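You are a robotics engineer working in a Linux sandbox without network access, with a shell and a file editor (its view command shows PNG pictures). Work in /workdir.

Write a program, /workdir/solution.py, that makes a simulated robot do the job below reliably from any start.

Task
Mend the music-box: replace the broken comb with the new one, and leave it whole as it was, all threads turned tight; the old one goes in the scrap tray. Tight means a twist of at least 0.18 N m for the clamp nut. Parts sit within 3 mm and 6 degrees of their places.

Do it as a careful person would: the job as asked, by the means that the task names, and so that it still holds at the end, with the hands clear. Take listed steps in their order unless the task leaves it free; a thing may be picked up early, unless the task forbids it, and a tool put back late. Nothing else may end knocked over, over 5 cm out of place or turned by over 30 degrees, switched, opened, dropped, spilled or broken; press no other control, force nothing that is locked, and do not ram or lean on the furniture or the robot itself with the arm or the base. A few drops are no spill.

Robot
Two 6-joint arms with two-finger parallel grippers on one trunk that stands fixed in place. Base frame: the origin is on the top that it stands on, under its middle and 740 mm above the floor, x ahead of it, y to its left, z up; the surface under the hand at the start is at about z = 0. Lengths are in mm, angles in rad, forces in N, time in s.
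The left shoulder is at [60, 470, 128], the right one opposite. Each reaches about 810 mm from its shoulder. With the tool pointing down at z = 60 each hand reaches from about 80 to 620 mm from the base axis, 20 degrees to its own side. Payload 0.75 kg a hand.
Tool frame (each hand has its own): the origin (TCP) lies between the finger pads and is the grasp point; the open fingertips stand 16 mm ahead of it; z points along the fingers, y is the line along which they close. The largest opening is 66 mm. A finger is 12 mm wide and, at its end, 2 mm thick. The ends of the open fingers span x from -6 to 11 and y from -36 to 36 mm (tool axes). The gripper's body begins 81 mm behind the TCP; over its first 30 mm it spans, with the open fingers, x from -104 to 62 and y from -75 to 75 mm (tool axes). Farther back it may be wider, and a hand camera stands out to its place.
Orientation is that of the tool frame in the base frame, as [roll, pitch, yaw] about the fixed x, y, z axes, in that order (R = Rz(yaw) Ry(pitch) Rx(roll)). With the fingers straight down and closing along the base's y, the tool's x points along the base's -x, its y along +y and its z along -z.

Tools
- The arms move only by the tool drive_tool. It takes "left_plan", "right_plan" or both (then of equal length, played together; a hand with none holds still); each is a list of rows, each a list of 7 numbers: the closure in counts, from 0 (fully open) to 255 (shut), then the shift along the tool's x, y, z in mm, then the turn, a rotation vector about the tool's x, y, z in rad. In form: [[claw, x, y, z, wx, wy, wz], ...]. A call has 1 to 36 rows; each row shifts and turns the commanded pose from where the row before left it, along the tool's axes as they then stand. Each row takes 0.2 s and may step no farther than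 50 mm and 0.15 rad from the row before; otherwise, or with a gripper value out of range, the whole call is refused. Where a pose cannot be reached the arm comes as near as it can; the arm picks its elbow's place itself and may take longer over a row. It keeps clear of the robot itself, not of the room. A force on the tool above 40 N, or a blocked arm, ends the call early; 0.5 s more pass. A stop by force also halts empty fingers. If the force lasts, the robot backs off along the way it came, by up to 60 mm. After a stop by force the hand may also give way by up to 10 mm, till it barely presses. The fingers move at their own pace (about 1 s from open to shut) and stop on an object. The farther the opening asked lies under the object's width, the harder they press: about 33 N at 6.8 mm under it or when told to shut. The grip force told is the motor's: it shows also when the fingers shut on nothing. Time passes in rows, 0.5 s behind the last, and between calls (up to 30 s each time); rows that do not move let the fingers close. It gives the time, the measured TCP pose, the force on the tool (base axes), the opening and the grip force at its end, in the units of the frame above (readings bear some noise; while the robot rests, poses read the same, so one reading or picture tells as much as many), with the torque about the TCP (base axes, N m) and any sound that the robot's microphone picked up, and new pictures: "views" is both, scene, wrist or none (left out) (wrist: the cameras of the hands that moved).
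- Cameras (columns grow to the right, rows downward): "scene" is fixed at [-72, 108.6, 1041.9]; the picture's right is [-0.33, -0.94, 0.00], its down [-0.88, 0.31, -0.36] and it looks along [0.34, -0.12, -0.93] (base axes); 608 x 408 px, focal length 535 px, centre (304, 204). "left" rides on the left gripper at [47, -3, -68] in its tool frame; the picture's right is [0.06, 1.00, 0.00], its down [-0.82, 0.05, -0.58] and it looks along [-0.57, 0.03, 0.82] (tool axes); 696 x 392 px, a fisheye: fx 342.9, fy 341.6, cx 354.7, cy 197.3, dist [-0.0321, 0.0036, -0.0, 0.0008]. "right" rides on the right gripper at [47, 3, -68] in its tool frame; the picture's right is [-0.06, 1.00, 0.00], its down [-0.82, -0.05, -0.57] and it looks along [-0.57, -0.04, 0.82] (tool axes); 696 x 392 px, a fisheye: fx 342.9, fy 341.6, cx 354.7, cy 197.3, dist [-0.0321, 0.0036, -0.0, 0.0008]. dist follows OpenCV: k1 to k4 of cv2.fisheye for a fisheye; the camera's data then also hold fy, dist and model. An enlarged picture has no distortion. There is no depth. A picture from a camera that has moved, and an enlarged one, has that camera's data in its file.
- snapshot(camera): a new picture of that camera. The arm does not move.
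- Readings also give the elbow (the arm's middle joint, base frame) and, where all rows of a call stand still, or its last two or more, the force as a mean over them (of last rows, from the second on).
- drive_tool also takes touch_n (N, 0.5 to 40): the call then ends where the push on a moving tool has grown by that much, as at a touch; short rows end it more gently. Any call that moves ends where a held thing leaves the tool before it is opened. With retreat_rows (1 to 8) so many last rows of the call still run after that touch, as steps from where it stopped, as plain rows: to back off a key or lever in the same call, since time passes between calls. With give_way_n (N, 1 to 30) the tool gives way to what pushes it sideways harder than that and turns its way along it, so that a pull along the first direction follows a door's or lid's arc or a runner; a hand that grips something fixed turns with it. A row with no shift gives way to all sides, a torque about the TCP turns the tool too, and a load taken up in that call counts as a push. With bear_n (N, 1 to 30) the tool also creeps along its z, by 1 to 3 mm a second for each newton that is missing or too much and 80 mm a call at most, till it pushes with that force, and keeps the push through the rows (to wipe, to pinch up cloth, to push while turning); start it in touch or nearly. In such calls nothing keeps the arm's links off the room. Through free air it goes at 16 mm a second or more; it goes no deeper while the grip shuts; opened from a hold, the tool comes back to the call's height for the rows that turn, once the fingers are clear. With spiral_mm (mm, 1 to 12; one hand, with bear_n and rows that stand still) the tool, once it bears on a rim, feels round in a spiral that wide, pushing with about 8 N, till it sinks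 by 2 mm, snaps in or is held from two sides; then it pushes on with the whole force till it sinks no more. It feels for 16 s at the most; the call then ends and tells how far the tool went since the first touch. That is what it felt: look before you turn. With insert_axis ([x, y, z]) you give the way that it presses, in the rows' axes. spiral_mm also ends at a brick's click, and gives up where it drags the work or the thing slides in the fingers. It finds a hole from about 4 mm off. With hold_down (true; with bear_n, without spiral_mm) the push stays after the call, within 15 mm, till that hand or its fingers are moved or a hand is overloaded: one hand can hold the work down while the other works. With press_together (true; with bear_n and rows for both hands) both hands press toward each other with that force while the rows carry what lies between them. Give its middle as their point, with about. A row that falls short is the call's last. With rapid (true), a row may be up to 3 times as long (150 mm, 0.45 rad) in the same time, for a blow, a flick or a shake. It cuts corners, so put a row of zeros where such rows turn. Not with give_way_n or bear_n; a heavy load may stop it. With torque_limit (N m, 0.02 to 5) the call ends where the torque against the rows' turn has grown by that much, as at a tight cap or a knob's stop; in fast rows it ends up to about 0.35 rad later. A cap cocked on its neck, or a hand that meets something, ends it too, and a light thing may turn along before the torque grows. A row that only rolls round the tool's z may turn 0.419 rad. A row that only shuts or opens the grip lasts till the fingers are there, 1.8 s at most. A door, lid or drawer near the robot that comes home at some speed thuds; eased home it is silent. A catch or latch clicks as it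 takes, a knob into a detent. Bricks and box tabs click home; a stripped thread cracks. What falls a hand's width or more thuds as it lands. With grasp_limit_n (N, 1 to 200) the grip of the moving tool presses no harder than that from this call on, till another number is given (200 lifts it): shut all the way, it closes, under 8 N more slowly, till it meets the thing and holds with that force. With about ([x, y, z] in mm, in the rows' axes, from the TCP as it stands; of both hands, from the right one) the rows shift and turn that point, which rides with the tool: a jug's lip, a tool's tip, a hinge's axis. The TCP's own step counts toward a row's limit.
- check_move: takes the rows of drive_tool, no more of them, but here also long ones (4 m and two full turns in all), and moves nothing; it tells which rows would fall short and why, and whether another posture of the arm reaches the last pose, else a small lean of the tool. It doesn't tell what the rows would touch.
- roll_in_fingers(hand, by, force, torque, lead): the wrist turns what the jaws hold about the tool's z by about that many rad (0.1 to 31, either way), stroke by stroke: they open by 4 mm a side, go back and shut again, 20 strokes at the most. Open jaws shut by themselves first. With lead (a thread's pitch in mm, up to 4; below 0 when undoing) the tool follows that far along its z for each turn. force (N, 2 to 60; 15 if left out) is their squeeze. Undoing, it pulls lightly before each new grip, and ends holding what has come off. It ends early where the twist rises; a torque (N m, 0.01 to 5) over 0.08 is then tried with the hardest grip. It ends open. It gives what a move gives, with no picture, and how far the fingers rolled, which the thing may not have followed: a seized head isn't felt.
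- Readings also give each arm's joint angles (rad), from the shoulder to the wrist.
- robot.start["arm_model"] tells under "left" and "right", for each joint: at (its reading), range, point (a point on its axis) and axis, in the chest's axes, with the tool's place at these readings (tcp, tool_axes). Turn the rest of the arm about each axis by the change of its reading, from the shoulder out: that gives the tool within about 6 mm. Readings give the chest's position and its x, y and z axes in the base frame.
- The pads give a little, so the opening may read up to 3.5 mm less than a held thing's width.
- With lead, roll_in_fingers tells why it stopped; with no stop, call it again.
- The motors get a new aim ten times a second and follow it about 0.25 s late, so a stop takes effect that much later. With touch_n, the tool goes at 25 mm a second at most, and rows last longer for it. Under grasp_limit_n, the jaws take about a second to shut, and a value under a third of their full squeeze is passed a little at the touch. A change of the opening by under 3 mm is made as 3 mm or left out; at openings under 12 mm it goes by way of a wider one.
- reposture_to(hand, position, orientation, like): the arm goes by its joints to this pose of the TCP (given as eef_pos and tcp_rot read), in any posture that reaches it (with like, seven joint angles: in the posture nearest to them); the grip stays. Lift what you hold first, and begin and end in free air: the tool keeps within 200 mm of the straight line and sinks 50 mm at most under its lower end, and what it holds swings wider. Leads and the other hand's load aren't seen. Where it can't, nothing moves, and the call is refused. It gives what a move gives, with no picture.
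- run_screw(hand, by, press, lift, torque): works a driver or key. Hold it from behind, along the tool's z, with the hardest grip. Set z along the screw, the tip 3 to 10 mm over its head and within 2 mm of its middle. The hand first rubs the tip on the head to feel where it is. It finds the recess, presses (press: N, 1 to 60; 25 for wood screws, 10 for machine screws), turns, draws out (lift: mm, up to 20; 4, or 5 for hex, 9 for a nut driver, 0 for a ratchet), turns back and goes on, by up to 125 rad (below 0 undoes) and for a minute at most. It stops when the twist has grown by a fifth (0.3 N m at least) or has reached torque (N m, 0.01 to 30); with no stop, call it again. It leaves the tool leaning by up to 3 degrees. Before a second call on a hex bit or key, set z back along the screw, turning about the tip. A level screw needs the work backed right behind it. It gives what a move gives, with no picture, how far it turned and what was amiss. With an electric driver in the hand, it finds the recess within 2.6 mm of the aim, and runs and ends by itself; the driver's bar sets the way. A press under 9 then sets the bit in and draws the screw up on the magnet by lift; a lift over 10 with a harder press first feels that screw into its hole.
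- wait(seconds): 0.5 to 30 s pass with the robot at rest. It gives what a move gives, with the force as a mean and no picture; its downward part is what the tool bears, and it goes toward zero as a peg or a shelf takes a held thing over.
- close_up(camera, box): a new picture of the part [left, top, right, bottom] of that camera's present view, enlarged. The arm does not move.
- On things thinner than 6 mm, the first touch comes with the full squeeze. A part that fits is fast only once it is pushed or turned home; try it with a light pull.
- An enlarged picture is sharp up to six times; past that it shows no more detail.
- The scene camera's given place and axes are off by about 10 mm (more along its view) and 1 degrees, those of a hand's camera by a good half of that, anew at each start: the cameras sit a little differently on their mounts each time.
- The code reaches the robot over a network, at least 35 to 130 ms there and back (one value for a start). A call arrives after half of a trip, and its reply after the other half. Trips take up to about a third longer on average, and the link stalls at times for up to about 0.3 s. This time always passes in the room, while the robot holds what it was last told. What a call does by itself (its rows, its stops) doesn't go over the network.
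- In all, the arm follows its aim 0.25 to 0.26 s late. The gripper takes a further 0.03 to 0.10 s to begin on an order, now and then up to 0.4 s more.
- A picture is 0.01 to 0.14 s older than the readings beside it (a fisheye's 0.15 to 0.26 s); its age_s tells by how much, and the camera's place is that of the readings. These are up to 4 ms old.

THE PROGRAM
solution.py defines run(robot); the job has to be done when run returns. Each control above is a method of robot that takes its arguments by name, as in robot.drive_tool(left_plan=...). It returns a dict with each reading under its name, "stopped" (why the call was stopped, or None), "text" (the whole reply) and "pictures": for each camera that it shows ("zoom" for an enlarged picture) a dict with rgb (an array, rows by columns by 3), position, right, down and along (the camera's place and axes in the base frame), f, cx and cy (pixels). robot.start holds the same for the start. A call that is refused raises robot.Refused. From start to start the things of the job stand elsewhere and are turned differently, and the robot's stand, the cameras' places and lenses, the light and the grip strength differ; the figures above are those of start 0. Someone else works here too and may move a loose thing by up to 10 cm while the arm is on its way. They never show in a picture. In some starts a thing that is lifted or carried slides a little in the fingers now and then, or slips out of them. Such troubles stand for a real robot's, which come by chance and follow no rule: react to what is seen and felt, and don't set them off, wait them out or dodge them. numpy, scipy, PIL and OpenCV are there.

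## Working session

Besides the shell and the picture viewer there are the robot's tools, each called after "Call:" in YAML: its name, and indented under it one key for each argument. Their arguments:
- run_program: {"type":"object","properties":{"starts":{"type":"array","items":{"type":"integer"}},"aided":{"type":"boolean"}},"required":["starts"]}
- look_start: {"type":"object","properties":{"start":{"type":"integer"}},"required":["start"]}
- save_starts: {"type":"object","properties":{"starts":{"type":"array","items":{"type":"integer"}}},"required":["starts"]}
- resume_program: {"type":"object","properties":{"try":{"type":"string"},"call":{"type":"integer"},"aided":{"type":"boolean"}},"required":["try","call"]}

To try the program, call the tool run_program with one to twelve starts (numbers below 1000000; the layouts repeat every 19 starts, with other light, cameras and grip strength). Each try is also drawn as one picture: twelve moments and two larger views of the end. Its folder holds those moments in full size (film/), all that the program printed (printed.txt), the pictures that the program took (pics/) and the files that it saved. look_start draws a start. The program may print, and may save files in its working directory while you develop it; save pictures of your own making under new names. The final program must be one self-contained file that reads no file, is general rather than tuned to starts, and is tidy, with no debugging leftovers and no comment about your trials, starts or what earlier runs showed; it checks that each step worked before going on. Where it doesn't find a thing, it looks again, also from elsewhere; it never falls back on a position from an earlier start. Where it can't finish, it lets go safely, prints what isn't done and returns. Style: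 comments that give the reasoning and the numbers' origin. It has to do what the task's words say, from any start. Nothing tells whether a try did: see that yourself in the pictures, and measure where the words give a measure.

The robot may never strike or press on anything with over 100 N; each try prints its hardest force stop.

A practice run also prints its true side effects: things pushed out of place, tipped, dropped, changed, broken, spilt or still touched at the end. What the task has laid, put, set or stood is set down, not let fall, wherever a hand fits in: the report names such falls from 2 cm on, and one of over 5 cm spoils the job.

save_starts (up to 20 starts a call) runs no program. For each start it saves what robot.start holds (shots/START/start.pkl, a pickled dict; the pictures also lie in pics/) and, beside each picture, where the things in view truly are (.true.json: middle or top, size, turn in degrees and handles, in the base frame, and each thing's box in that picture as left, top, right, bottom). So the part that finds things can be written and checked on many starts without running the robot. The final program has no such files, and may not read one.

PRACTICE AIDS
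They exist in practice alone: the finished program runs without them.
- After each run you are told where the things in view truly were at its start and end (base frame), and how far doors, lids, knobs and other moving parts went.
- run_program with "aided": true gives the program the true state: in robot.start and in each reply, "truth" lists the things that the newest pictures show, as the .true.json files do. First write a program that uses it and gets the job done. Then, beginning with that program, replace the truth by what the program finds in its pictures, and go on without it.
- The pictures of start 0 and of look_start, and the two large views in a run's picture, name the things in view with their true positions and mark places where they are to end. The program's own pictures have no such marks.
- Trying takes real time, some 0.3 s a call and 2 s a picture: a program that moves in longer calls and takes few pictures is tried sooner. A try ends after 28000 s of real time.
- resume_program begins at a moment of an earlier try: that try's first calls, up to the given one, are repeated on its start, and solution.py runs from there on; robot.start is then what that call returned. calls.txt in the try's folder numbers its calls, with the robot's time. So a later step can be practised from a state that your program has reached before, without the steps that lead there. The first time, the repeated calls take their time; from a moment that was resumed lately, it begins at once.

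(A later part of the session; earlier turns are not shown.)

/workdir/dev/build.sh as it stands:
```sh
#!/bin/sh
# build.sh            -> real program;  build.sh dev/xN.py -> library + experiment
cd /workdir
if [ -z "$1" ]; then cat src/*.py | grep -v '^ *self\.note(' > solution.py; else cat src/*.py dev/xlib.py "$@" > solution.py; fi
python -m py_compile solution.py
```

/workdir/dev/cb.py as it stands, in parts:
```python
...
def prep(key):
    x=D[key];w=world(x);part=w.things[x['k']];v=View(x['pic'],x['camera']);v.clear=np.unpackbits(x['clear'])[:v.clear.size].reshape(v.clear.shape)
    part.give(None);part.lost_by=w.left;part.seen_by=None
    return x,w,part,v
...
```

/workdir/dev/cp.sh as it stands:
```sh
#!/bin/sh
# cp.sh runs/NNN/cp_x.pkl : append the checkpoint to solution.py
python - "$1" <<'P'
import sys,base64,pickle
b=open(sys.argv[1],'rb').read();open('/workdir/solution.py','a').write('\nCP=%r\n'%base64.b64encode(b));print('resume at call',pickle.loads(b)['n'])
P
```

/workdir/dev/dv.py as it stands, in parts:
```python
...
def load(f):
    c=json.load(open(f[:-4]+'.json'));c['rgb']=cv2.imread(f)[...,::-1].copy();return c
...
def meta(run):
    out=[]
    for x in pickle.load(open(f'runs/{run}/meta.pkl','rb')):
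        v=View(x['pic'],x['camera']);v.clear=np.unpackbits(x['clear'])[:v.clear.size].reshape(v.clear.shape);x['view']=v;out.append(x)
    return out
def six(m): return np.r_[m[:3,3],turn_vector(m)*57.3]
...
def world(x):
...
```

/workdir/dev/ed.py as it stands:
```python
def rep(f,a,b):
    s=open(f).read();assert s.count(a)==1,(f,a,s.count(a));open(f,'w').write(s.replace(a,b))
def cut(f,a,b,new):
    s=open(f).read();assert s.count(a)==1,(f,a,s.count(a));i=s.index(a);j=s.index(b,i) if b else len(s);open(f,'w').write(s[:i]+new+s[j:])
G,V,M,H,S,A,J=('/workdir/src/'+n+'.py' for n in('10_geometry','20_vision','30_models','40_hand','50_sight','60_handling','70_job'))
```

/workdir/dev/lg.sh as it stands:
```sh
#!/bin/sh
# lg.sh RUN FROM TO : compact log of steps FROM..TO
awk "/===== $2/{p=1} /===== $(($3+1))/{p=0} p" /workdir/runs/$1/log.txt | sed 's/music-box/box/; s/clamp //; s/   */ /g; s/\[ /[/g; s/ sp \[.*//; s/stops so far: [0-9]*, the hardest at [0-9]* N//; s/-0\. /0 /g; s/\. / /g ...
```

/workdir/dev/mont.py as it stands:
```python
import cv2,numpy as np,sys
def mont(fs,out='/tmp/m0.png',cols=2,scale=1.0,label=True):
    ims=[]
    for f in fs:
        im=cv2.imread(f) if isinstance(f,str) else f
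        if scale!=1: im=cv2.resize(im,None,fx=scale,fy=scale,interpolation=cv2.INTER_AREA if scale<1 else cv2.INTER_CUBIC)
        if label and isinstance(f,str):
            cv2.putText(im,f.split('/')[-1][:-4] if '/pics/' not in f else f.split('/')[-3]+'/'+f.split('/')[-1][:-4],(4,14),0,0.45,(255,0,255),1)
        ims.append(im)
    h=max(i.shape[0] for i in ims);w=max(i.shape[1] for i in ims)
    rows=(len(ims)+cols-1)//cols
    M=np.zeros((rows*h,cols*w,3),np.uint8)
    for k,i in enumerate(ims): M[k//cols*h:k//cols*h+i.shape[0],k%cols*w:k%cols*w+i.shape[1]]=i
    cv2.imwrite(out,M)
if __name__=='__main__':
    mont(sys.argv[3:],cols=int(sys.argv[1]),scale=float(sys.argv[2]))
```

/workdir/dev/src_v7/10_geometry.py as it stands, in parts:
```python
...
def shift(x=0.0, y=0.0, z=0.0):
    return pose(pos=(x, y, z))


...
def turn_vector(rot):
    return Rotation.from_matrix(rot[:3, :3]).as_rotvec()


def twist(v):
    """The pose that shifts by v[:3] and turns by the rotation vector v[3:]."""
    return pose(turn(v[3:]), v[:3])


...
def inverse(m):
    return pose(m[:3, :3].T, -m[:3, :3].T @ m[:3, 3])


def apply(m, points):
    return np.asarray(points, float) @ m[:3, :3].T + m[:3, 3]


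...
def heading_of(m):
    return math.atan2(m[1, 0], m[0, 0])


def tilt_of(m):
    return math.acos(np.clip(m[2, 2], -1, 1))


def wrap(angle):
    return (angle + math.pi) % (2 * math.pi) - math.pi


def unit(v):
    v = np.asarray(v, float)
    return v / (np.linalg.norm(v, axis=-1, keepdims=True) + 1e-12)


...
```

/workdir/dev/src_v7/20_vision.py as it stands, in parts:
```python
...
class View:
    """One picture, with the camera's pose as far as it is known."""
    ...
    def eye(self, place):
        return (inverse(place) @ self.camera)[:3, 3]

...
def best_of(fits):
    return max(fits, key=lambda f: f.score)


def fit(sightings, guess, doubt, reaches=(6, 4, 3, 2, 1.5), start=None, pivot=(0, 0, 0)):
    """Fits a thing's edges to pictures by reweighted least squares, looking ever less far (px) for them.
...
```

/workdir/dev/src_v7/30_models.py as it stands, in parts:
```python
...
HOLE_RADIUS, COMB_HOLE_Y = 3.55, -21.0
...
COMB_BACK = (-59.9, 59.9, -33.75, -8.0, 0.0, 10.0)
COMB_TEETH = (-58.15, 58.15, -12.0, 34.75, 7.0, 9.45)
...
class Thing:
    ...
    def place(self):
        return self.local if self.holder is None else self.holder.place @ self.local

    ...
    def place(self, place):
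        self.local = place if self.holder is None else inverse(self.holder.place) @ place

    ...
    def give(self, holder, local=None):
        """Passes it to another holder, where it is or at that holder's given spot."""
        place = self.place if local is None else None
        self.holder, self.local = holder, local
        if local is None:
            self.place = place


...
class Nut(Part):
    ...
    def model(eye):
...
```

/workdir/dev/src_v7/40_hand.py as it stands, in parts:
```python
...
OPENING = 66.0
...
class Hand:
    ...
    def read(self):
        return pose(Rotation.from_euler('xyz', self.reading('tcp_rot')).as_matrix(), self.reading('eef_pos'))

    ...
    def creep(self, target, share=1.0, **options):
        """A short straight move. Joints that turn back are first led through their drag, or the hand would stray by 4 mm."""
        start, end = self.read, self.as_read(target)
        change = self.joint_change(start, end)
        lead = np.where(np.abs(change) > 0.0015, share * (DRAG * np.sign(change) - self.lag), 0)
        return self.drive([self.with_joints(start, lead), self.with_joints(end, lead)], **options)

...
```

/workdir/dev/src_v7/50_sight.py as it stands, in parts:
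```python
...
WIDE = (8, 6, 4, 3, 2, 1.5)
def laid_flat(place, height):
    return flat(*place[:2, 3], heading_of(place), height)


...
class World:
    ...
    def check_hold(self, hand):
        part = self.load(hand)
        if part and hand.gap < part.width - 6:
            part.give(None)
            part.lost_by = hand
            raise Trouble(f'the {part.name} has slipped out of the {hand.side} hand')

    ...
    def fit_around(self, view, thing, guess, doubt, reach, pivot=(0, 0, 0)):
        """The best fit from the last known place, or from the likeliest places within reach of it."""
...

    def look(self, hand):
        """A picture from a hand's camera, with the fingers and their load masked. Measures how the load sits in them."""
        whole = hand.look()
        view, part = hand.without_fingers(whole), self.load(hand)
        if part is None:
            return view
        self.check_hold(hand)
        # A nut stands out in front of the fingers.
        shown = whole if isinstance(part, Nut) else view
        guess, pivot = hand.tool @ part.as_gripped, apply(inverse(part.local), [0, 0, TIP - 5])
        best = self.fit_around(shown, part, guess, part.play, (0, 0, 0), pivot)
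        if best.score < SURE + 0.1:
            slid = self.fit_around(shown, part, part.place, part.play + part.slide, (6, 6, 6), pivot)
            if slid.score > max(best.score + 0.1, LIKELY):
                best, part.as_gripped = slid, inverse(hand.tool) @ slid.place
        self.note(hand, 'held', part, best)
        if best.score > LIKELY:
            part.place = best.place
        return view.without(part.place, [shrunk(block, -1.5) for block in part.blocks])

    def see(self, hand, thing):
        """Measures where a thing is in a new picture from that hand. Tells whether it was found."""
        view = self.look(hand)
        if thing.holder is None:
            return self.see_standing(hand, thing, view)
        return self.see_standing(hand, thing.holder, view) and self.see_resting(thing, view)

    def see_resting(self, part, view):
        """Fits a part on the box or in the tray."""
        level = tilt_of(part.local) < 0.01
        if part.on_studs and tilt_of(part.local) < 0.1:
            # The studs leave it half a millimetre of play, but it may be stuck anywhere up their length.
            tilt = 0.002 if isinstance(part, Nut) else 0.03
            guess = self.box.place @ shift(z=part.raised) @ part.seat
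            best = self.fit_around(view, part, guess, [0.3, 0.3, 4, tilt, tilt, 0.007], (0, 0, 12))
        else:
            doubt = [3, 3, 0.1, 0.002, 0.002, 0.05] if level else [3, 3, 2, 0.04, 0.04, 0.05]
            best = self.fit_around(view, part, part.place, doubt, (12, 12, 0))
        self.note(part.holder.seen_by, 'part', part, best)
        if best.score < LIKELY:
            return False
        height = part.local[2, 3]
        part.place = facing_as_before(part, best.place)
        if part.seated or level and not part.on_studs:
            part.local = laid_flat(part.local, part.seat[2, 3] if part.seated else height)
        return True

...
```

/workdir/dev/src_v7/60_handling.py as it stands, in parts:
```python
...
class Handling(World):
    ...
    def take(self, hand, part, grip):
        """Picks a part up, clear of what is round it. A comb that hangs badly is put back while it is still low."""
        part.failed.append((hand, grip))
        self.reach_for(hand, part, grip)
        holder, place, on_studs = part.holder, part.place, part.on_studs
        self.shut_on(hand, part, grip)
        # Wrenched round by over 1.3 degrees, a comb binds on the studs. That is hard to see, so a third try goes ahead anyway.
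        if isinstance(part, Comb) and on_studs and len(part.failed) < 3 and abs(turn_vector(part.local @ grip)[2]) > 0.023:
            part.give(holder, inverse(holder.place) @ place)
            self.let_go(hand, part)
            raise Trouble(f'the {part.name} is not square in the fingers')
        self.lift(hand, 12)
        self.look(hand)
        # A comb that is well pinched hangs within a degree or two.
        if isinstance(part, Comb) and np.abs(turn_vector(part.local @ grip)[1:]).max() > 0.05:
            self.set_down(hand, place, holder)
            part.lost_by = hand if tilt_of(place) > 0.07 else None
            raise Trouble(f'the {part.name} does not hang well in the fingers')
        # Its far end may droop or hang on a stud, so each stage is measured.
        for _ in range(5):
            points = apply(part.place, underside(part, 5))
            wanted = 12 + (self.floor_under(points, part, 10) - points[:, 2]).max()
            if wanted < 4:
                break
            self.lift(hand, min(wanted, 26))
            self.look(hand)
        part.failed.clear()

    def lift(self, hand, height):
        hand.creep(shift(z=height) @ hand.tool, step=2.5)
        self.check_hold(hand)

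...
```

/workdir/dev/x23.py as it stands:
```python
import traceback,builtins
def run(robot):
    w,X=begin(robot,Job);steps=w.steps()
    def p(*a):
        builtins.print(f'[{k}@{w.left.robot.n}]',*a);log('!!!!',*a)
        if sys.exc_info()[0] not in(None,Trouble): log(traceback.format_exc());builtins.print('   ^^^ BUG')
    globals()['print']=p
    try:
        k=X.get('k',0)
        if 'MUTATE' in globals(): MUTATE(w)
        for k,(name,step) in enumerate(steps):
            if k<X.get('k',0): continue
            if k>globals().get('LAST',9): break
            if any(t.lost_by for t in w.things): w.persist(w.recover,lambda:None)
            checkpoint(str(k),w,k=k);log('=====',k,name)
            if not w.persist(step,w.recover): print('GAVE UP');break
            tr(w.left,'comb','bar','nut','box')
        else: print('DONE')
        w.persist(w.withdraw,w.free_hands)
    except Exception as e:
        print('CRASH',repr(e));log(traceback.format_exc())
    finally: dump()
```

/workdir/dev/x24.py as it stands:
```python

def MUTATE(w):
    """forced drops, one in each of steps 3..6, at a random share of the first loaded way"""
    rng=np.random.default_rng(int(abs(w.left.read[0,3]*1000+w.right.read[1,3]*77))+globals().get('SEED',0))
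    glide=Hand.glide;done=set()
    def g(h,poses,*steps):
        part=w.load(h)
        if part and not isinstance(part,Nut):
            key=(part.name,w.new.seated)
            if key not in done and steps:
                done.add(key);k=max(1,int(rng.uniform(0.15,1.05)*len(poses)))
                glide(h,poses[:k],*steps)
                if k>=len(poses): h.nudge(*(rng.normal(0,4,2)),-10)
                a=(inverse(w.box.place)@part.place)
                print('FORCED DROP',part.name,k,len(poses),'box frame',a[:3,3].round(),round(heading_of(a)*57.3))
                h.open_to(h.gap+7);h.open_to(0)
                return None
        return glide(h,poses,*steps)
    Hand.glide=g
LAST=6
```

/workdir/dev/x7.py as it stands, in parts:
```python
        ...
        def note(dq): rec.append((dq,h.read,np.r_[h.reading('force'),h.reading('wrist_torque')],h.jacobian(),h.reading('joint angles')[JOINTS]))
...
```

View /tmp/a.png

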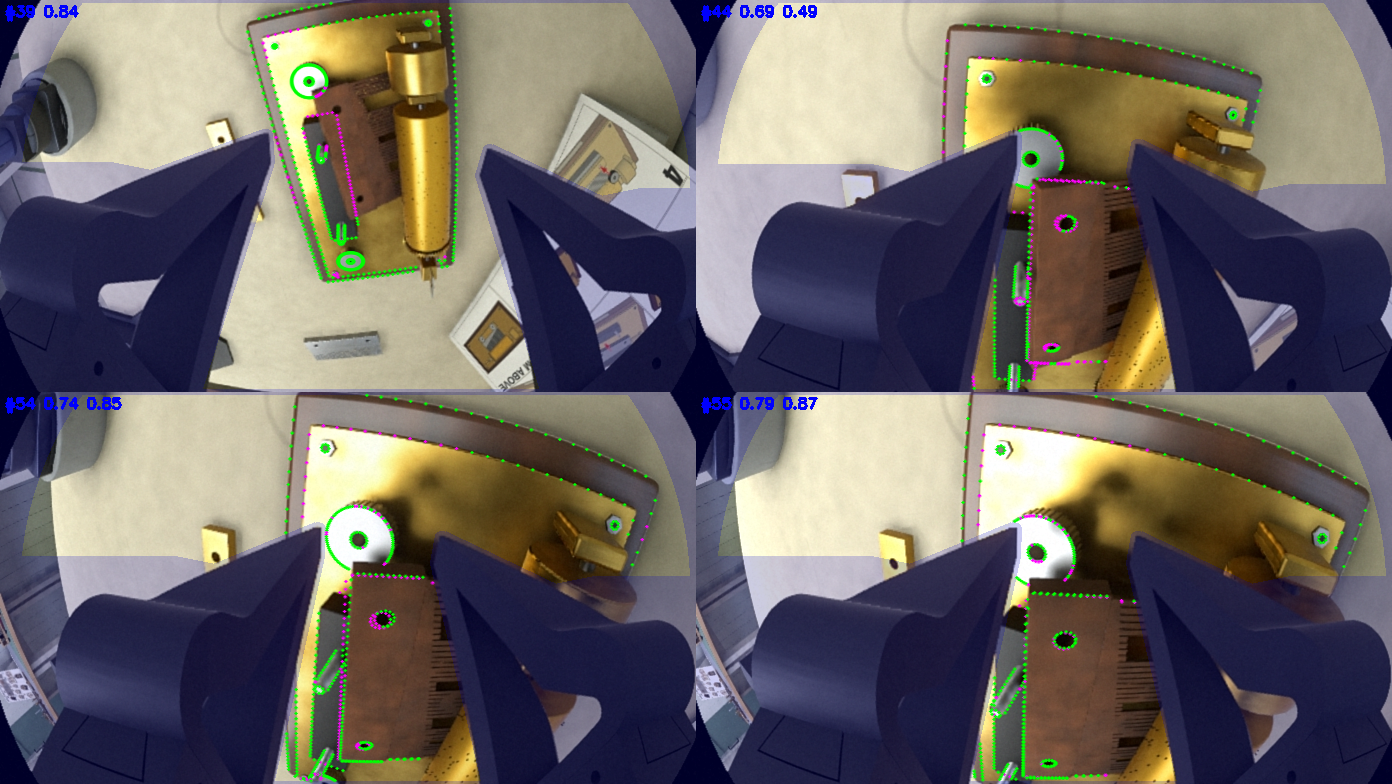

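```bash
cd /workdir && cat > dev/ln.py <<'E'
exec(open('dev/dv.py').read())
import time
M=pickle.load(open('runs/059_start113/meta.pkl','rb'))
true=twist([-32.6,-0.6,34.4,*np.radians([-20.5,.8,3.3])])
def leaning(w,view,part,place,depths=(0,10,20),leans=(0,-.35),doubt=[5,5,5,.1,.1,.05]):
    out=[];back=shift(0,COMB_HOLE_Y,COMB_BACK[5]);top=place@back
    sight=unit(top[:3,3]-view.camera[:3,3])
    for d,l in itertools.product(depths,leans):
        part.place=shift(*d*sight)@laid_flat(top,top[2,3])@twist([0,0,0,l,0,0])@inverse(back)
        f=fit([(view,w.model(part))],part.place,doubt,WIDE)
        part.place=f.place
        f=fit([(view,w.model(part))],part.place,doubt,(3,2,1.5))
        out.append((f.score,d,l,f))
    return sorted(out,key=lambda o:-o[0])
if __name__=='__main__':
  for k in range(39,130):
    x=M[k]
    if 'things' not in x: continue
    c=[p for i,p,s in x['fits'] if i==2];s0=[s for i,p,s in x['fits'] if i==2]
    if 'fallen' in x and x['fallen'][1]: c=[x['fallen'][1][0][2]];s0=[x['fallen'][1][0][0]]
    if not c or x['things'][2][0] in('left','right'): continue
    w=world(x);v=View(x['pic'],x['camera']);v.clear=np.unpackbits(x['clear'])[:v.clear.size].reshape(v.clear.shape)
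    # the camera after the box's anchor
    bf=[p for i,p,s in x['fits'] if i==0]
    if bf: v.camera=w.box.place@inverse(bf[0])@v.camera
    w.old.give(w.box,np.eye(4));w.old.lost_by=None
    t0=time.time();R=leaning(w,v,w.old,c[0]);B=inverse(w.box.place)
    print(k,'F' if 'fallen' in x else ' ',f'{s0[0]:.2f}',diff_:=(six(B@c[0])-six(true)).round().astype(int),'->',f'{R[0][0]:.2f}',R[0][1:3],(six(B@R[0][3].place)-six(true)).round().astype(int),f'{time.time()-t0:.1f}s')
E
sed -i 's/getattr(w,x\[.side.\])/w.hands[x["side"]=="right"]/; s/.left.:w.left,.right.:w.right/"left":w.hands[0],"right":w.hands[1]/' dev/dv.py; sed -i 's/part.lost_by=w.left/part.lost_by=w.hands[0]/' dev/cb.py; python dev/ln.py
```

```text
39 F 0.57 [-14   5  28   9  11  -1] -> 0.75 (10, 0) [-7  1 15  2  6  0] 0.1s
40 F 0.58 [-4  6 19 20  8 -2] -> 0.76 (20, 0) [-1  0  4  1  3  0] 0.1s
41   0.50 [-5  6 19 20  8 -2] -> 0.73 (0, -0.35) [-1  1  5  1  3  0] 0.1s
42   0.45 [-8  3 19 20  6 -1] -> 0.79 (20, 0) [0 0 1 1 1 0] 0.1s
43   0.49 [-9  3 18 22  6  0] -> 0.57 (10, 0) [-6 -3  9  1  4  1] 0.1s
44   0.49 [-9  2 18 22  5  0] -> 0.56 (10, -0.35) [-2 -3  4  0  1  0] 0.1s
45   0.48 [-9  2 17 25  6  0] -> 0.73 (20, -0.35) [ 0  0 -1  0  1  0] 0.1s
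46   0.51 [-8  2 16 25  5  0] -> 0.63 (20, -0.35) [ 0  0 -1 -1  1  0] 0.1s
47   0.50 [-8  2 16 24  5  0] -> 0.56 (10, -0.35) [-5 -4  6  1  4  1] 0.1s
48 F 0.51 [-1  1  4  4  3  0] -> 0.64 (20, 0) [ 2  0 -3  1 -1  0] 0.1s
49 F 0.46 [-1  2  5  7  3  0] -> 0.71 (10, 0) [ 1  0 -2  1 -1  0] 0.1s
50 F 0.53 [-19   5  27   4   9  -1] -> 0.75 (20, 0) [-6  1  9  1  3  0] 0.1s
51 F 0.54 [0 1 2 2 2 0] -> 0.70 (20, -0.35) [ 2  0 -3  0 -1  0] 0.1s
52   0.63 [ 0 -1  3  3  2  1] -> 0.65 (0, 0) [-2  0  6  3  4  1] 0.1s
53   0.64 [-1 -1  3  1  1  0] -> 0.66 (0, 0) [-4  0  7  1  3  0] 0.1s
54   0.85 [-1  0  1  1  1  0] -> 0.85 (0, 0) [0 0 1 1 1 0] 0.1s
55   0.87 [0 0 0 0 0 0] -> 0.87 (0, 0) [ 0  0  0 -1  0  0] 0.1s
56   0.83 [0 0 0 0 0 0] -> 0.83 (0, 0) [0 0 0 0 0 0] 0.1s
57   0.84 [0 0 0 0 0 0] -> 0.86 (0, -0.35) [ 0  0  0 -1  0  0] 0.1s
60 F 0.52 [-5  0 17  1  8  0] -> 0.59 (0, 0) [-7  1 20  4  8  0] 0.1s
61 F 0.52 [-5  0 16  3  9  0] -> 0.62 (0, -0.35) [ 1  0 -1  1  0  0] 0.1s
62   0.57 [-6  0 17  3  8  0] -> 0.66 (10, 0) [ 1  0 -1  1  0  0] 0.1s
63   0.67 [-10   1  16   1   6   0] -> 0.69 (10, 0) [-4  0  8  1  3  0] 0.1s
64   0.62 [-14   3  13   1   5  -1] -> 0.78 (20, 0) [-1  0  2  0  1  0] 0.1s
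65   0.66 [-14   3  14   0   5  -1] -> 0.78 (10, -0.35) [-1  0  2 -1  1  0] 0.1s
66   0.63 [-13   3  13   0   4  -1] -> 0.81 (20, -0.35) [-1  0  2  0  1  0] 0.1s
67   0.63 [-14   3  11   0   4  -1] -> 0.85 (20, 0) [ 0  0  0 -1  0  0] 0.1s
68   0.62 [-13   3  10  -1   3  -1] -> 0.84 (10, -0.35) [ 0  0  0 -1  0  0] 0.1s
69   0.63 [-12   3  10   0   3  -1] -> 0.83 (10, 0) [0 0 0 0 0 0] 0.1s
70   0.62 [-9  3  9  0  4 -1] -> 0.84 (10, 0) [0 0 0 0 0 0] 0.1s
71   0.65 [-10   3   9   0   3  -1] -> 0.85 (20, 0) [ 1  0 -1  0 -1  0] 0.1s
72   0.66 [-9  3  8 -1  5 -1] -> 0.87 (10, -0.35) [ 0  0  0 -2  0  0] 0.1s
73   0.66 [-7  3  8  0  4 -1] -> 0.85 (0, 0) [0 0 0 0 0 0] 0.1s
74   0.62 [-9  3  7  0  2 -1] -> 0.86 (10, 0) [0 0 0 0 0 0] 0.1s
75 F 0.50 [-3  0 11  3  6  0] -> 0.61 (0, -0.35) [-6  0 16  3  7  0] 0.1s
76 F 0.55 [-6  0 16  1  8  0] -> 0.62 (10, 0) [-5  0 14  2  7  0] 0.1s
77   0.59 [-5  0 15  2  8  0] -> 0.71 (10, 0) [0 1 0 1 0 0] 0.1s
78   0.64 [-10   1  15   1   6   0] -> 0.65 (0, -0.35) [-11   2  17   1   6   0] 0.1s
79   0.66 [-13   3  13   1   5  -1] -> 0.78 (20, 0) [-2  0  3  0  1  0] 0.1s
80   0.66 [-14   3  13   0   4  -1] -> 0.80 (20, 0) [-2  0  2  0  1  0] 0.1s
81   0.62 [-14   3  12   0   4  -1] -> 0.87 (20, 0) [-1  0  1  0  0  0] 0.1s
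82   0.62 [-13   4  11   0   4  -1] -> 0.86 (10, -0.35) [0 0 0 0 0 0] 0.1s
83   0.62 [-12   3  10   0   3  -1] -> 0.86 (10, 0) [0 0 0 0 0 0] 0.1s
84 F 0.50 [-7  5 26 20 10 -1] -> 0.68 (0, -0.35) [-7  1 20  3  8  0] 0.1s
85 F 0.54 [-5  1 15  1  7  0] -> 0.67 (10, -0.35) [-5  1 13  1  6  0] 0.1s
86   0.65 [-5  1 14  2  7  0] -> 0.68 (0, 0) [-5  1 14  3  7  0] 0.1s
87   0.66 [-9  1 14  1  5  0] -> 0.65 (0, 0) [-10   1  15   1   6   0] 0.1s
88   0.62 [-13   3  12   0   4  -1] -> 0.81 (20, 0) [-1  0  1  0  0  0] 0.1s
89   0.64 [-13   3  12   0   4  -1] -> 0.82 (20, 0) [-2  0  2 -1  1  0] 0.1s
90   0.64 [-13   3  11   0   3   0] -> 0.79 (10, 0) [-2  0  2  0  1  0] 0.1s
91   0.65 [-10   3  11   0   5  -1] -> 0.88 (10, 0) [-1  0  1  0  0  0] 0.1s
92   0.66 [-11   3   9   0   3  -1] -> 0.84 (10, 0) [0 0 0 0 0 0] 0.1s
93   0.67 [-9  3  8 -1  5 -1] -> 0.87 (10, 0) [ 0  0  0 -2  0  0] 0.1s
94   0.65 [-7  3  8 -1  4 -1] -> 0.85 (0, 0) [ 0  0  0 -1  0  0] 0.1s
95   0.66 [-6  3  7  0  4 -1] -> 0.86 (0, 0) [ 1  0 -1  0 -1  0] 0.1s
96   0.74 [-3  1  3  0  1 -1] -> 0.86 (10, -0.35) [ 1  0 -1  0 -1  0] 0.1s
97   0.77 [-1  0  1  0  0  0] -> 0.77 (0, 0) [0 0 0 0 0 0] 0.1s
98   0.81 [ 0  0  0 -1  0  0] -> 0.82 (0, 0) [ 0  0  0 -2  0  0] 0.1s
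101 F 0.61 [-1  1  4  3  3  0] -> 0.75 (0, 0) [1 1 0 3 1 0] 0.1s
102 F 0.52 [-5  0 15  2  8  0] -> 0.62 (20, -0.35) [ 1 -2  2  1  2  0] 0.1s
103   0.51 [-5  0 14  2  8  0] -> 0.69 (20, -0.35) [ 1  0 -1 -1  0  0] 0.1s
104   0.66 [-7  1 14  1  7  0] -> 0.69 (0, 0) [-9  1 14  1  6  0] 0.1s
105   0.65 [-11   2  13   1   5  -1] -> 0.74 (10, 0) [-1  0  2  1  1  0] 0.1s
106   0.62 [-12   3  12   1   4  -1] -> 0.82 (20, 0) [0 0 1 1 1 0] 0.1s
107   0.67 [-13   3  12   0   4  -1] -> 0.84 (20, 0) [0 0 1 0 0 0] 0.1s
108   0.64 [-12   3  11   0   4  -1] -> 0.87 (20, -0.35) [1 0 0 0 0 0] 0.1s
109   0.63 [-9  3 11  0  5 -1] -> 0.87 (10, 0) [1 0 0 0 0 0] 0.1s
110   0.61 [-8  4 11  0  6 -2] -> 0.86 (10, 0) [1 0 0 0 0 0] 0.1s
111   0.64 [-10   3   9   1   4  -1] -> 0.86 (10, 0) [1 0 0 0 0 0] 0.1s
112   0.65 [-8  3  9  0  5 -1] -> 0.83 (10, 0) [1 0 0 0 0 0] 0.1s
113   0.65 [-6  3  8  1  5 -1] -> 0.83 (10, 0) [ 1  0 -1  0  0  0] 0.1s
114   0.68 [-4  2  6  1  4 -1] -> 0.86 (0, 0) [1 0 0 0 0 0] 0.1s
115 F 0.49 [-3  0 13  3  7  0] -> 0.64 (0, -0.35) [-5  0 16  4  7  0] 0.1s
116 F 0.53 [-4  0 15  2  9  0] -> 0.64 (10, 0) [-2  0  9  2  6  0] 0.1s
117   0.55 [-5  0 15  2  8  0] -> 0.71 (0, -0.35) [1 0 0 1 1 0] 0.1s
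118   0.68 [-9  1 15  1  6  0] -> 0.68 (10, 0) [-3  0  8  1  4  0] 0.1s
119   0.65 [-12   3  13   1   5  -1] -> 0.81 (20, 0) [-1  0  2  0  1  0] 0.1s
120   0.61 [-12   3  13   1   4  -1] -> 0.75 (20, 0) [-1  0  2  1  1  0] 0.1s
121   0.65 [-12   3  12   0   4  -1] -> 0.86 (20, 0) [-1  0  2  0  1  0] 0.1s
122   0.63 [-13   3  11   0   4  -1] -> 0.88 (20, 0) [ 0  0  0 -1  0  0] 0.1s
123   0.65 [-12   3  11   1   4  -1] -> 0.85 (10, -0.35) [0 0 0 0 0 0] 0.1s
124 F 0.54 [-4  0 13  3  7  0] -> 0.64 (0, -0.35) [-3 -1 11  2  6  0] 0.1s
125 F 0.52 [-5  0 15  3  8  0] -> 0.61 (10, 0) [-1 -1  8  2  5  0] 0.1s
126   0.59 [-5  0 15  2  8  0] -> 0.66 (0, -0.35) [ 2  0 -2  0  0 -1] 0.1s
127   0.59 [-7  1 14  1  7  0] -> 0.63 (10, -0.35) [-2  0  6  1  3  0] 0.1s
128   0.57 [-9  3 13  1  7 -1] -> 0.77 (10, 0) [-1  0  2  1  2  0] 0.1s
129   0.67 [-11   3  12   0   4  -1] -> 0.84 (10, 0) [0 0 1 0 1 0] 0.1s
```

```bash
cd /workdir && cat > /tmp/e.py <<'E'
exec(open('dev/ed.py').read())
rep(S,'''            best = self.fit_around(view, part, part.place, doubt, (12, 12, 0))
        self.note(part.holder.seen_by''','''            best = self.fit_around(view, part, part.place, doubt, (12, 12, 0))
            if isinstance(part, Comb) and not level:
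                best = max(best, self.fit_leaning(view, part), key=lambda f: f.score + 0.03 * (f is best))
        self.note(part.holder.seen_by''')
rep(S,'''    def look(self, hand):
''','''    def fit_leaning(self, view, comb):
        """In a picture, a comb's lean and its distance easily pass for each other. So fits are begun at several of each."""
        last, back = comb.local, shift(0, COMB_HOLE_Y, COMB_BACK[5])
        middle = comb.place @ back
        sight = unit((middle - view.camera)[:3, 3])
        fits = []
        for depth, lean in itertools.product((-10, 0, 10, 20), (0, -0.35)):
            comb.place = shift(*depth * sight) @ laid_flat(middle, middle[2, 3]) @ twist([0, 0, 0, lean, 0, 0]) @ inverse(back)
            # What the box hides of it is worked out anew for the second, finer fit.
            for reaches in (WIDE, WIDE[3:]):
                fitted = fit([(view, self.model(comb))], comb.place, [5, 5, 5, 0.1, 0.1, 0.05], reaches)
                comb.place = fitted.place
            fits.append(fitted)
        comb.local = last
        return best_of(fits)

    def look(self, hand):
''')
rep(A,'''        self.lift(hand, 12)
        self.look(hand)
        # A comb that is well pinched hangs within a degree or two.
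        if isinstance(part, Comb) and np.abs(turn_vector(part.local @ grip)[1:]).max() > 0.05:
''','''        wedged = isinstance(part, Comb) and self.is_wedged(part)
        if wedged:
            self.draw_out(hand, part)
        self.lift(hand, 12)
        self.look(hand)
        # A comb that is well pinched hangs within a degree or two.
        if isinstance(part, Comb) and not wedged and np.abs(turn_vector(part.local @ grip)[1:]).max() > 0.05:
''')
rep(A,'''    def lift(self, hand, height):
''','''    def is_wedged(self, comb):
        """Whether a comb has slid off the bed with its teeth under the cylinder."""
        x, y, z = apply(inverse(self.box.place) @ comb.place, [0, COMB_TEETH[3], COMB_TEETH[5]])
        facing = abs(wrap(heading_of(comb.place) - heading_of(self.box.place))) < 0.4
        return facing and abs(x) < 100 and 22 < y < 48 and z < 42

    def draw_out(self, hand, comb):
        """A wedged comb has a stud behind it. It is raised like a ladder, with its teeth sliding back on the plate.
        At 40 degrees its back is level with the stud's tip, and it can be drawn out over that."""
        start, ends = inverse(self.box.place) @ comb.place, [[0, COMB_BACK[2], 0], [0, *COMB_TEETH[3:5]]]
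        for more in np.linspace(0, 0.7 - tilt_of(start), 5)[1:]:
            raised = start @ twist([0, 0, 0, -more, 0, 0])
            rear, tip = apply(start, ends) - apply(raised, ends)
            hand.creep(self.box.place @ shift(0, rear[1] + 0.5, tip[2] + 6 * more) @ raised @ inverse(comb.local), 0.7, step=2)
            self.see(hand, self.box)
            self.note(hand, 'ladder', comb, np.r_[apply(inverse(self.box.place) @ comb.place, ends).ravel(), tilt_of(comb.place)])
        hand.creep(comb.place @ shift(0, -20, 4) @ inverse(comb.local), step=2)
        self.check_hold(hand)

    def lift(self, hand, height):
''')
E
python /tmp/e.py; cat > dev/x28.py <<'E'
def MUTATE(w):
    """the broken comb has just been lost by the left hand"""
    h=w.left
    for x in w.hands: x.aim=x.read;x.claw=255*(1-x.gap/OPENING)
    w.old.give(None,shift(z=30)@w.old.place);w.old.lost_by=h
LAST=4
E
sh dev/build.sh dev/x23.py dev/x28.py && sh dev/cp.sh runs/059_start113/cp_4.pkl; sed -n 246,252p runs/059_start113/calls.txt | cut -c1-150
```

```text
resume at call 215
246 373.9 s drive_tool
247 374.9 s wait
248 374.9 s snapshot
249 377.2 s drive_tool
250 378.4 s drive_tool
251 380.1 s drive_tool
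252 381.3 s drive_tool
```

Call:
resume_program:
  try: "059_start113"
  call: 249
  aided: true

```text
start 113: the program ran to its end; ended at 491 s after 88 calls; force stops 0; side effects: none; picture: runs/060_start113/film.png
truly, at the start (base frame, mm): musical box middle [349.0, -46.0, 40.0], turned -73.0 degrees; new comb middle [365.0, -396.0, 5.0], turned -161.0 degrees; clamp bar middle [314.0, -56.0, 56.0], turned -73.0 degrees; clamp nut middle [302.0, -16.0, 67.0], turned -73.0 degrees; clamp nut middle [326.0, -96.0, 67.0], turned -73.0 degrees; broken comb middle [334.0, -50.0, 47.0], turned -73.0 degrees; scrap tray inside top [281.0, 301.0, 4.0], turned -109.0 degrees; scrap tray middle [281.0, 301.0, 13.0], turned -109.0 degrees; leaflet middle [635.0, -146.0, 133.0], turned -92.0 degrees
truly, at the end (base frame, mm): musical box middle [349.0, -45.0, 40.0], turned -73.0 degrees; new comb middle [365.0, -396.0, 5.0], turned -161.0 degrees; clamp bar middle [217.0, -78.0, 4.0], turned -73.0 degrees; clamp nut middle [286.0, 35.0, 33.0], turned 65.0 degrees; clamp nut middle [342.0, -148.0, 33.0], turned -59.0 degrees; broken comb middle [283.0, 291.0, 9.0], turned -109.0 degrees; scrap tray inside top [281.0, 301.0, 4.0], turned -109.0 degrees; scrap tray middle [281.0, 301.0, 13.0], turned -109.0 degrees
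```

```bash
cd /workdir; cat runs/060_start113/printed.txt | head; sh dev/lg.sh 060_start113 4 4 | head -70; sed -i 's/^LAST=4/LAST=4/' dev/x28.py
```

```text
===== 4 put the broken comb in the scrap tray
 #2 t=393 see l box 0.76 n=409 d [0 -0.1 0 0.1 0 0 ] tcp [-64.3 3.6 164 ]
 #2 t=393 part l broken comb 0.70 n=77 [-34 14.7 -1.8 -19.4 4.8 3.4]
 #3 t=396 see l box 0.79 n=478 d [0.2 -1.7 -2.5 -0.4 -0.2 -0.8] tcp [-99 -20.6 107.4]
 #3 t=396 part l broken comb 0.72 n=78 [-35.7 14.5 -2.3 -19.9 3.7 3.3]
 #4 t=400 see l box 0.74 n=289 d [-1 -0.5 0.1 0 -0.1 -0.3] tcp [-103.4 -17.1 80.4]
 #4 t=400 part l broken comb 0.85 n=93 [-34.4 14.8 -5.2 -19.8 2 3.2]
 #5 t=404 see l box 0.81 n=434 d [0.2 0 -0.3 0 0.1 0 ] tcp [-100.7 -17.5 80.9]
 #5 t=404 part l broken comb 0.78 n=85 [-34.2 14.5 -5.6 -20.2 2 3.1]
 #6 t=408 see l box 0.76 n=277 d [-0.2 0.1 0.4 -0.1 0.1 0 ] tcp [-99.2 -15.1 66.7]
 #6 t=408 part l broken comb 0.86 n=94 [-32.6 14.5 -7.3 -20.5 1.1 3.1]
 nestle broken comb [5.73 0.02 -7.1 -0.64 0.76 0.14] F [-0.1 1.3 3.8] T [0.32 0.1 -0.15] z 66.7
 #7 t=412 see l box 0.79 n=288 d [-0.2 0.5 -0.7 0.1 -0.1 -0.1] tcp [-92.3 -16.1 61 ]
 #7 t=412 part l broken comb 0.87 n=95 [-32 14.3 -8 -20.7 0.7 3.3]
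 nestle broken comb [-0.98 0.61 -2.74 -0.29 0.05 0.23] F [-7.9 10.8 0.3] T [0.01 0 -0.03] z 61.0
 #8 t=415 see l box 0.65 n=199 d [0.3 -0.4 0.1 0 -0.2 0 ] tcp [-92.5 -16.9 56.5]
 #8 t=415 part l broken comb 0.86 n=94 [-31 14.5 -7.7 -21.8 -0.2 3.1]
 nestle broken comb [-0.26 0.67 1.53 -1.11 0.77 -0.46] F [3.6 -3.1 3.6] T [0.31 0.13 -0.13] z 56.5
 #9 t=418 see l box 0.78 n=273 d [0 -0.3 -0.3 0 0 0 ] tcp [-92.9 -17.6 56.1]
 #9 t=418 part l broken comb 0.85 n=93 [-30.6 14.4 -8 -22.3 -0.3 3 ]
 nestle broken comb [0.48 0.03 2.06 -0.41 0.34 -0.19] F [11.5 -14.1 -0.7] T [0.31 0.14 -0.15] z 56.1
 #10 t=421 see l box 0.71 n=283 d [-0.2 0.4 0 0.1 0 0.1] tcp [-90.8 -17.5 60.1]
 #10 t=421 part l broken comb 0.86 n=93 [-29.5 14.4 -8 -20.9 0.6 3.2]
 nestle broken comb [-0.05 -0.57 -1.35 1.16 -0.98 0.4 ] F [-9.7 12.5 -0.8] T [-0.17 -0.29 0.09] z 60.1
 #11 t=424 see l box 0.77 n=274 d [0.1 0 0.2 -0.1 0 -0.1] tcp [-90.9 -16.2 58.2]
 #11 t=424 part l broken comb 0.86 n=94 [-29.4 14.3 -8.1 -20.8 0.7 3.2]
 nestle broken comb [0.04 1.4 -0.07 0.46 -0.01 -0.27] F [-10.3 13.3 -0.7] T [-0.31 -0.11 0.13] z 58.2
 #12 t=427 held l broken comb 0.80 n=88 [0.2 0.1 0.2 0.5 0.3 -0.4] gap 24.4
 #13 t=429 held l broken comb 0.78 n=87 [0.5 0 -0.2 0.4 0.2 -0.4] gap 24.4
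 #13 t=429 see l box 0.63 n=149 d [0 -0.5 -0.7 0.1 0 0.3] tcp [-91.8 -15.3 63.2]
 ladder broken comb [-27.95 -30.65 51.41 -32.05 34.22 28.69 0.44] F [-11.7 13.6 -3.4] T [0.09 -0.23 0.15] z 63.2
 #14 t=432 held l broken comb 0.75 n=84 [0.6 0 -0.3 0.2 0.1 -0.2] gap 24.4
 #14 t=432 see l box 0.64 n=167 d [-0.9 -0.9 -0.7 0.2 -0.1 -0.1] tcp [-92.5 -13.7 66.8]
 ladder broken comb [-28.5 -30.19 56.86 -32.18 32.57 28.77 0.52] F [-4.5 6.1 -1.1] T [0.2 -0.11 0.04] z 66.8
 #15 t=435 held l broken comb 0.75 n=83 [0.7 0 -0.3 -0.1 -0.1 -0.1] gap 24.4
 #15 t=435 see l box 0.57 n=141 d [-0.1 -0.7 -0.7 0 -0.1 0 ] tcp [-92.9 -14 70.4]
 ladder broken comb [-28.78 -31.25 62.28 -32.62 28.31 27.95 0.62] F [-12.5 12.9 -1.9] T [0.07 -0.29 0.19] z 70.4
 #16 t=438 held l broken comb 0.84 n=92 [0.7 -0.1 -0.2 -0.4 -0.2 -0.2] gap 24.4
 #16 t=438 see l box 0.63 n=125 d [0.3 -0.1 -0.7 -0.2 -0.4 0.5] tcp [-91.8 -15.3 74.9]
 ladder broken comb [-27.45 -32.89 68.91 -31.01 23.68 29.81 0.71] F [-13.9 13.4 -3.1] T [0.16 -0.23 0.17] z 74.9
 #17 t=446 held l broken comb 0.84 n=93 [0.8 0 -0.1 -0.2 -0.6 -0.1] gap 24.4
 #18 t=450 held l broken comb 0.87 n=95 [0.7 0.1 -0.1 -0.1 -0.7 0 ] gap 24.4
 #19 t=452 held l broken comb 0.87 n=96 [0.8 0.1 -0.1 -0.2 -0.7 0 ] gap 24.4
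 #20 t=458 held l broken comb 0.79 n=88 [0.7 0 0.1 0 -1 -0.1] gap 24.4
 #20 t=458 see l scrap tray 0.65 n=30 d [-1.2 -8.9 6.4 -1 -0.1 -0.8] tcp [-99.9 -23 122.8]
 #21 t=462 held l broken comb 0.77 n=85 [0.5 0.1 0.2 0.2 -1.1 -0.1] gap 24.4
 #21 t=462 see l scrap tray 0.78 n=42 d [1.5 1.9 3.2 0.8 0.5 -0.4] tcp [-56.7 -15.8 90.6]
 #22 t=465 held l broken comb 0.71 n=79 [0.5 0 0.2 -0.2 -1.3 -0.1] gap 24.4
 #22 t=465 see l scrap tray 0.76 n=39 d [0.3 2.6 -0.6 0.4 -0.1 -0.4] tcp [-54.3 -9.2 57.1]
 #23 t=469 held l broken comb 0.70 n=78 [0.6 0 0.1 -0.2 -1.4 -0.1] gap 24.4
 #23 t=469 see l scrap tray 0.76 n=38 d [0.2 -0.1 -0.3 -0.1 -0.2 0.1] tcp [-55.9 -16.2 56.1]
 [293 drive_tool] stopped in row 36 (left hand): TOUCH; CP now lies on the row's line, as far along as the tool got
 set down broken comb [2.75] F [1.4 -1.4 -2 ] T [0.06 -0.42 -0.04] z 23.7
 let go broken comb [-2.19 -0.37 0 ] F [5.5 0 -0.9] T [-0.13 -0.14 0.1 ] z 23.7
 let go broken comb [-1.03 -1.98 -1.3 ] F [5.1 -3 -6.1] T [-0.04 -0.32 -0.05] z 25.0
 let go broken comb [0.12 -1.62 -3.58] F [1.5 -0.6 -6.4] T [-0.05 0.21 0.04] z 27.3
 gone broken comb [0.76 -0.22 -31.57] F [-0.2 0.7 -7.6] T [-0.19 -0.27 0.1 ] z 55.3
 #24 t=484 see l scrap tray 0.49 n=63 d [-0.1 0.2 -1.5 -1.2 -0.2 -0.2] tcp [-58.2 -15.7 54.2]
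 #24 t=484 part l broken comb 0.59 n=75 [-334.2 65.8 -37.9 -0.1 -0.1 -34.3]
```

View /workdir/runs/060_start113/film.png

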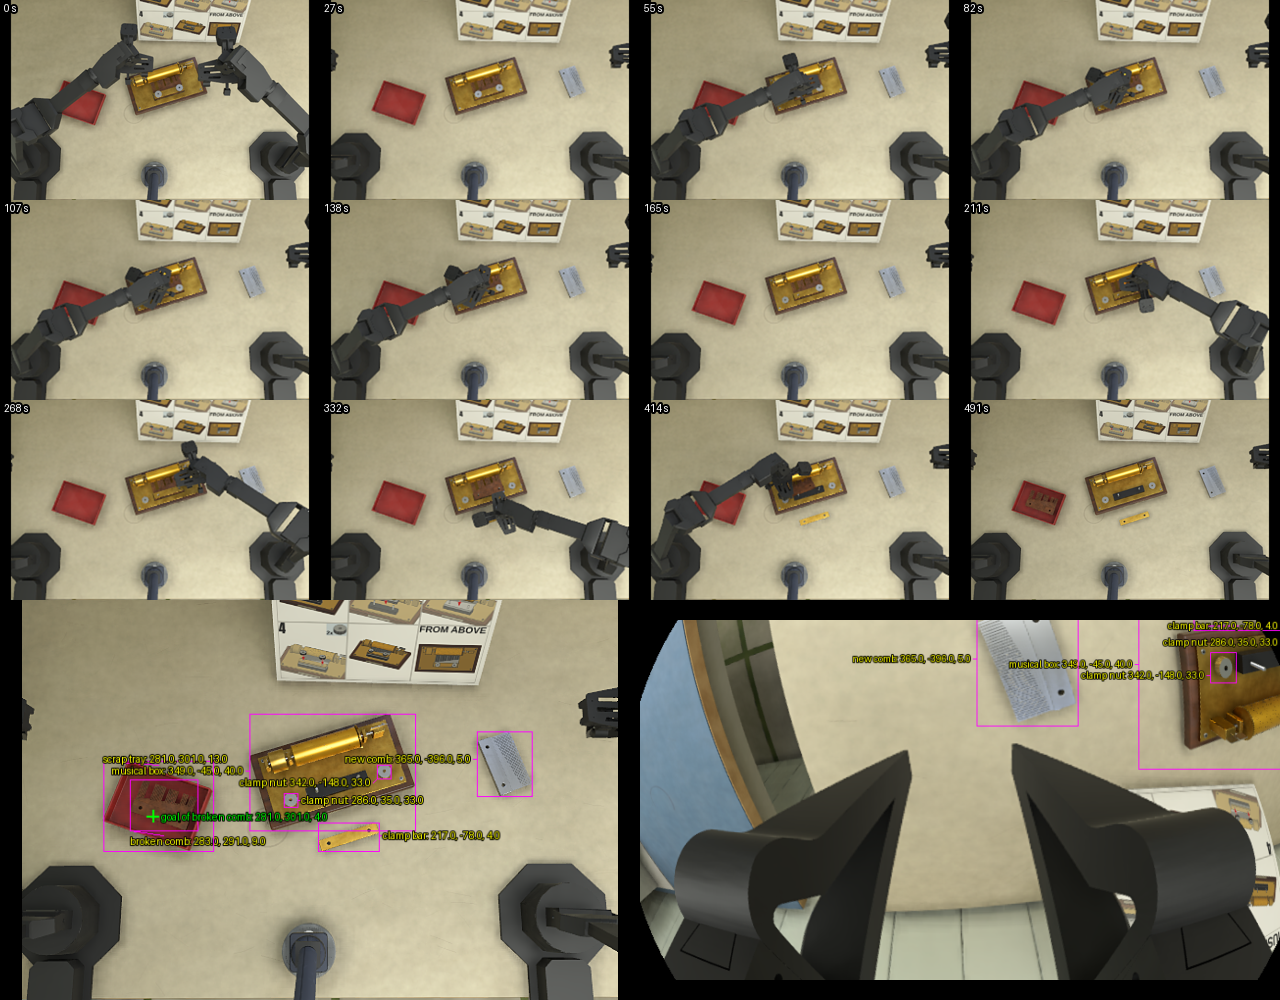

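```bash
cd /workdir && cp -r src dev/src_v8 && sh dev/build.sh dev/x23.py dev/x24.py
```

```text
(no output)
```

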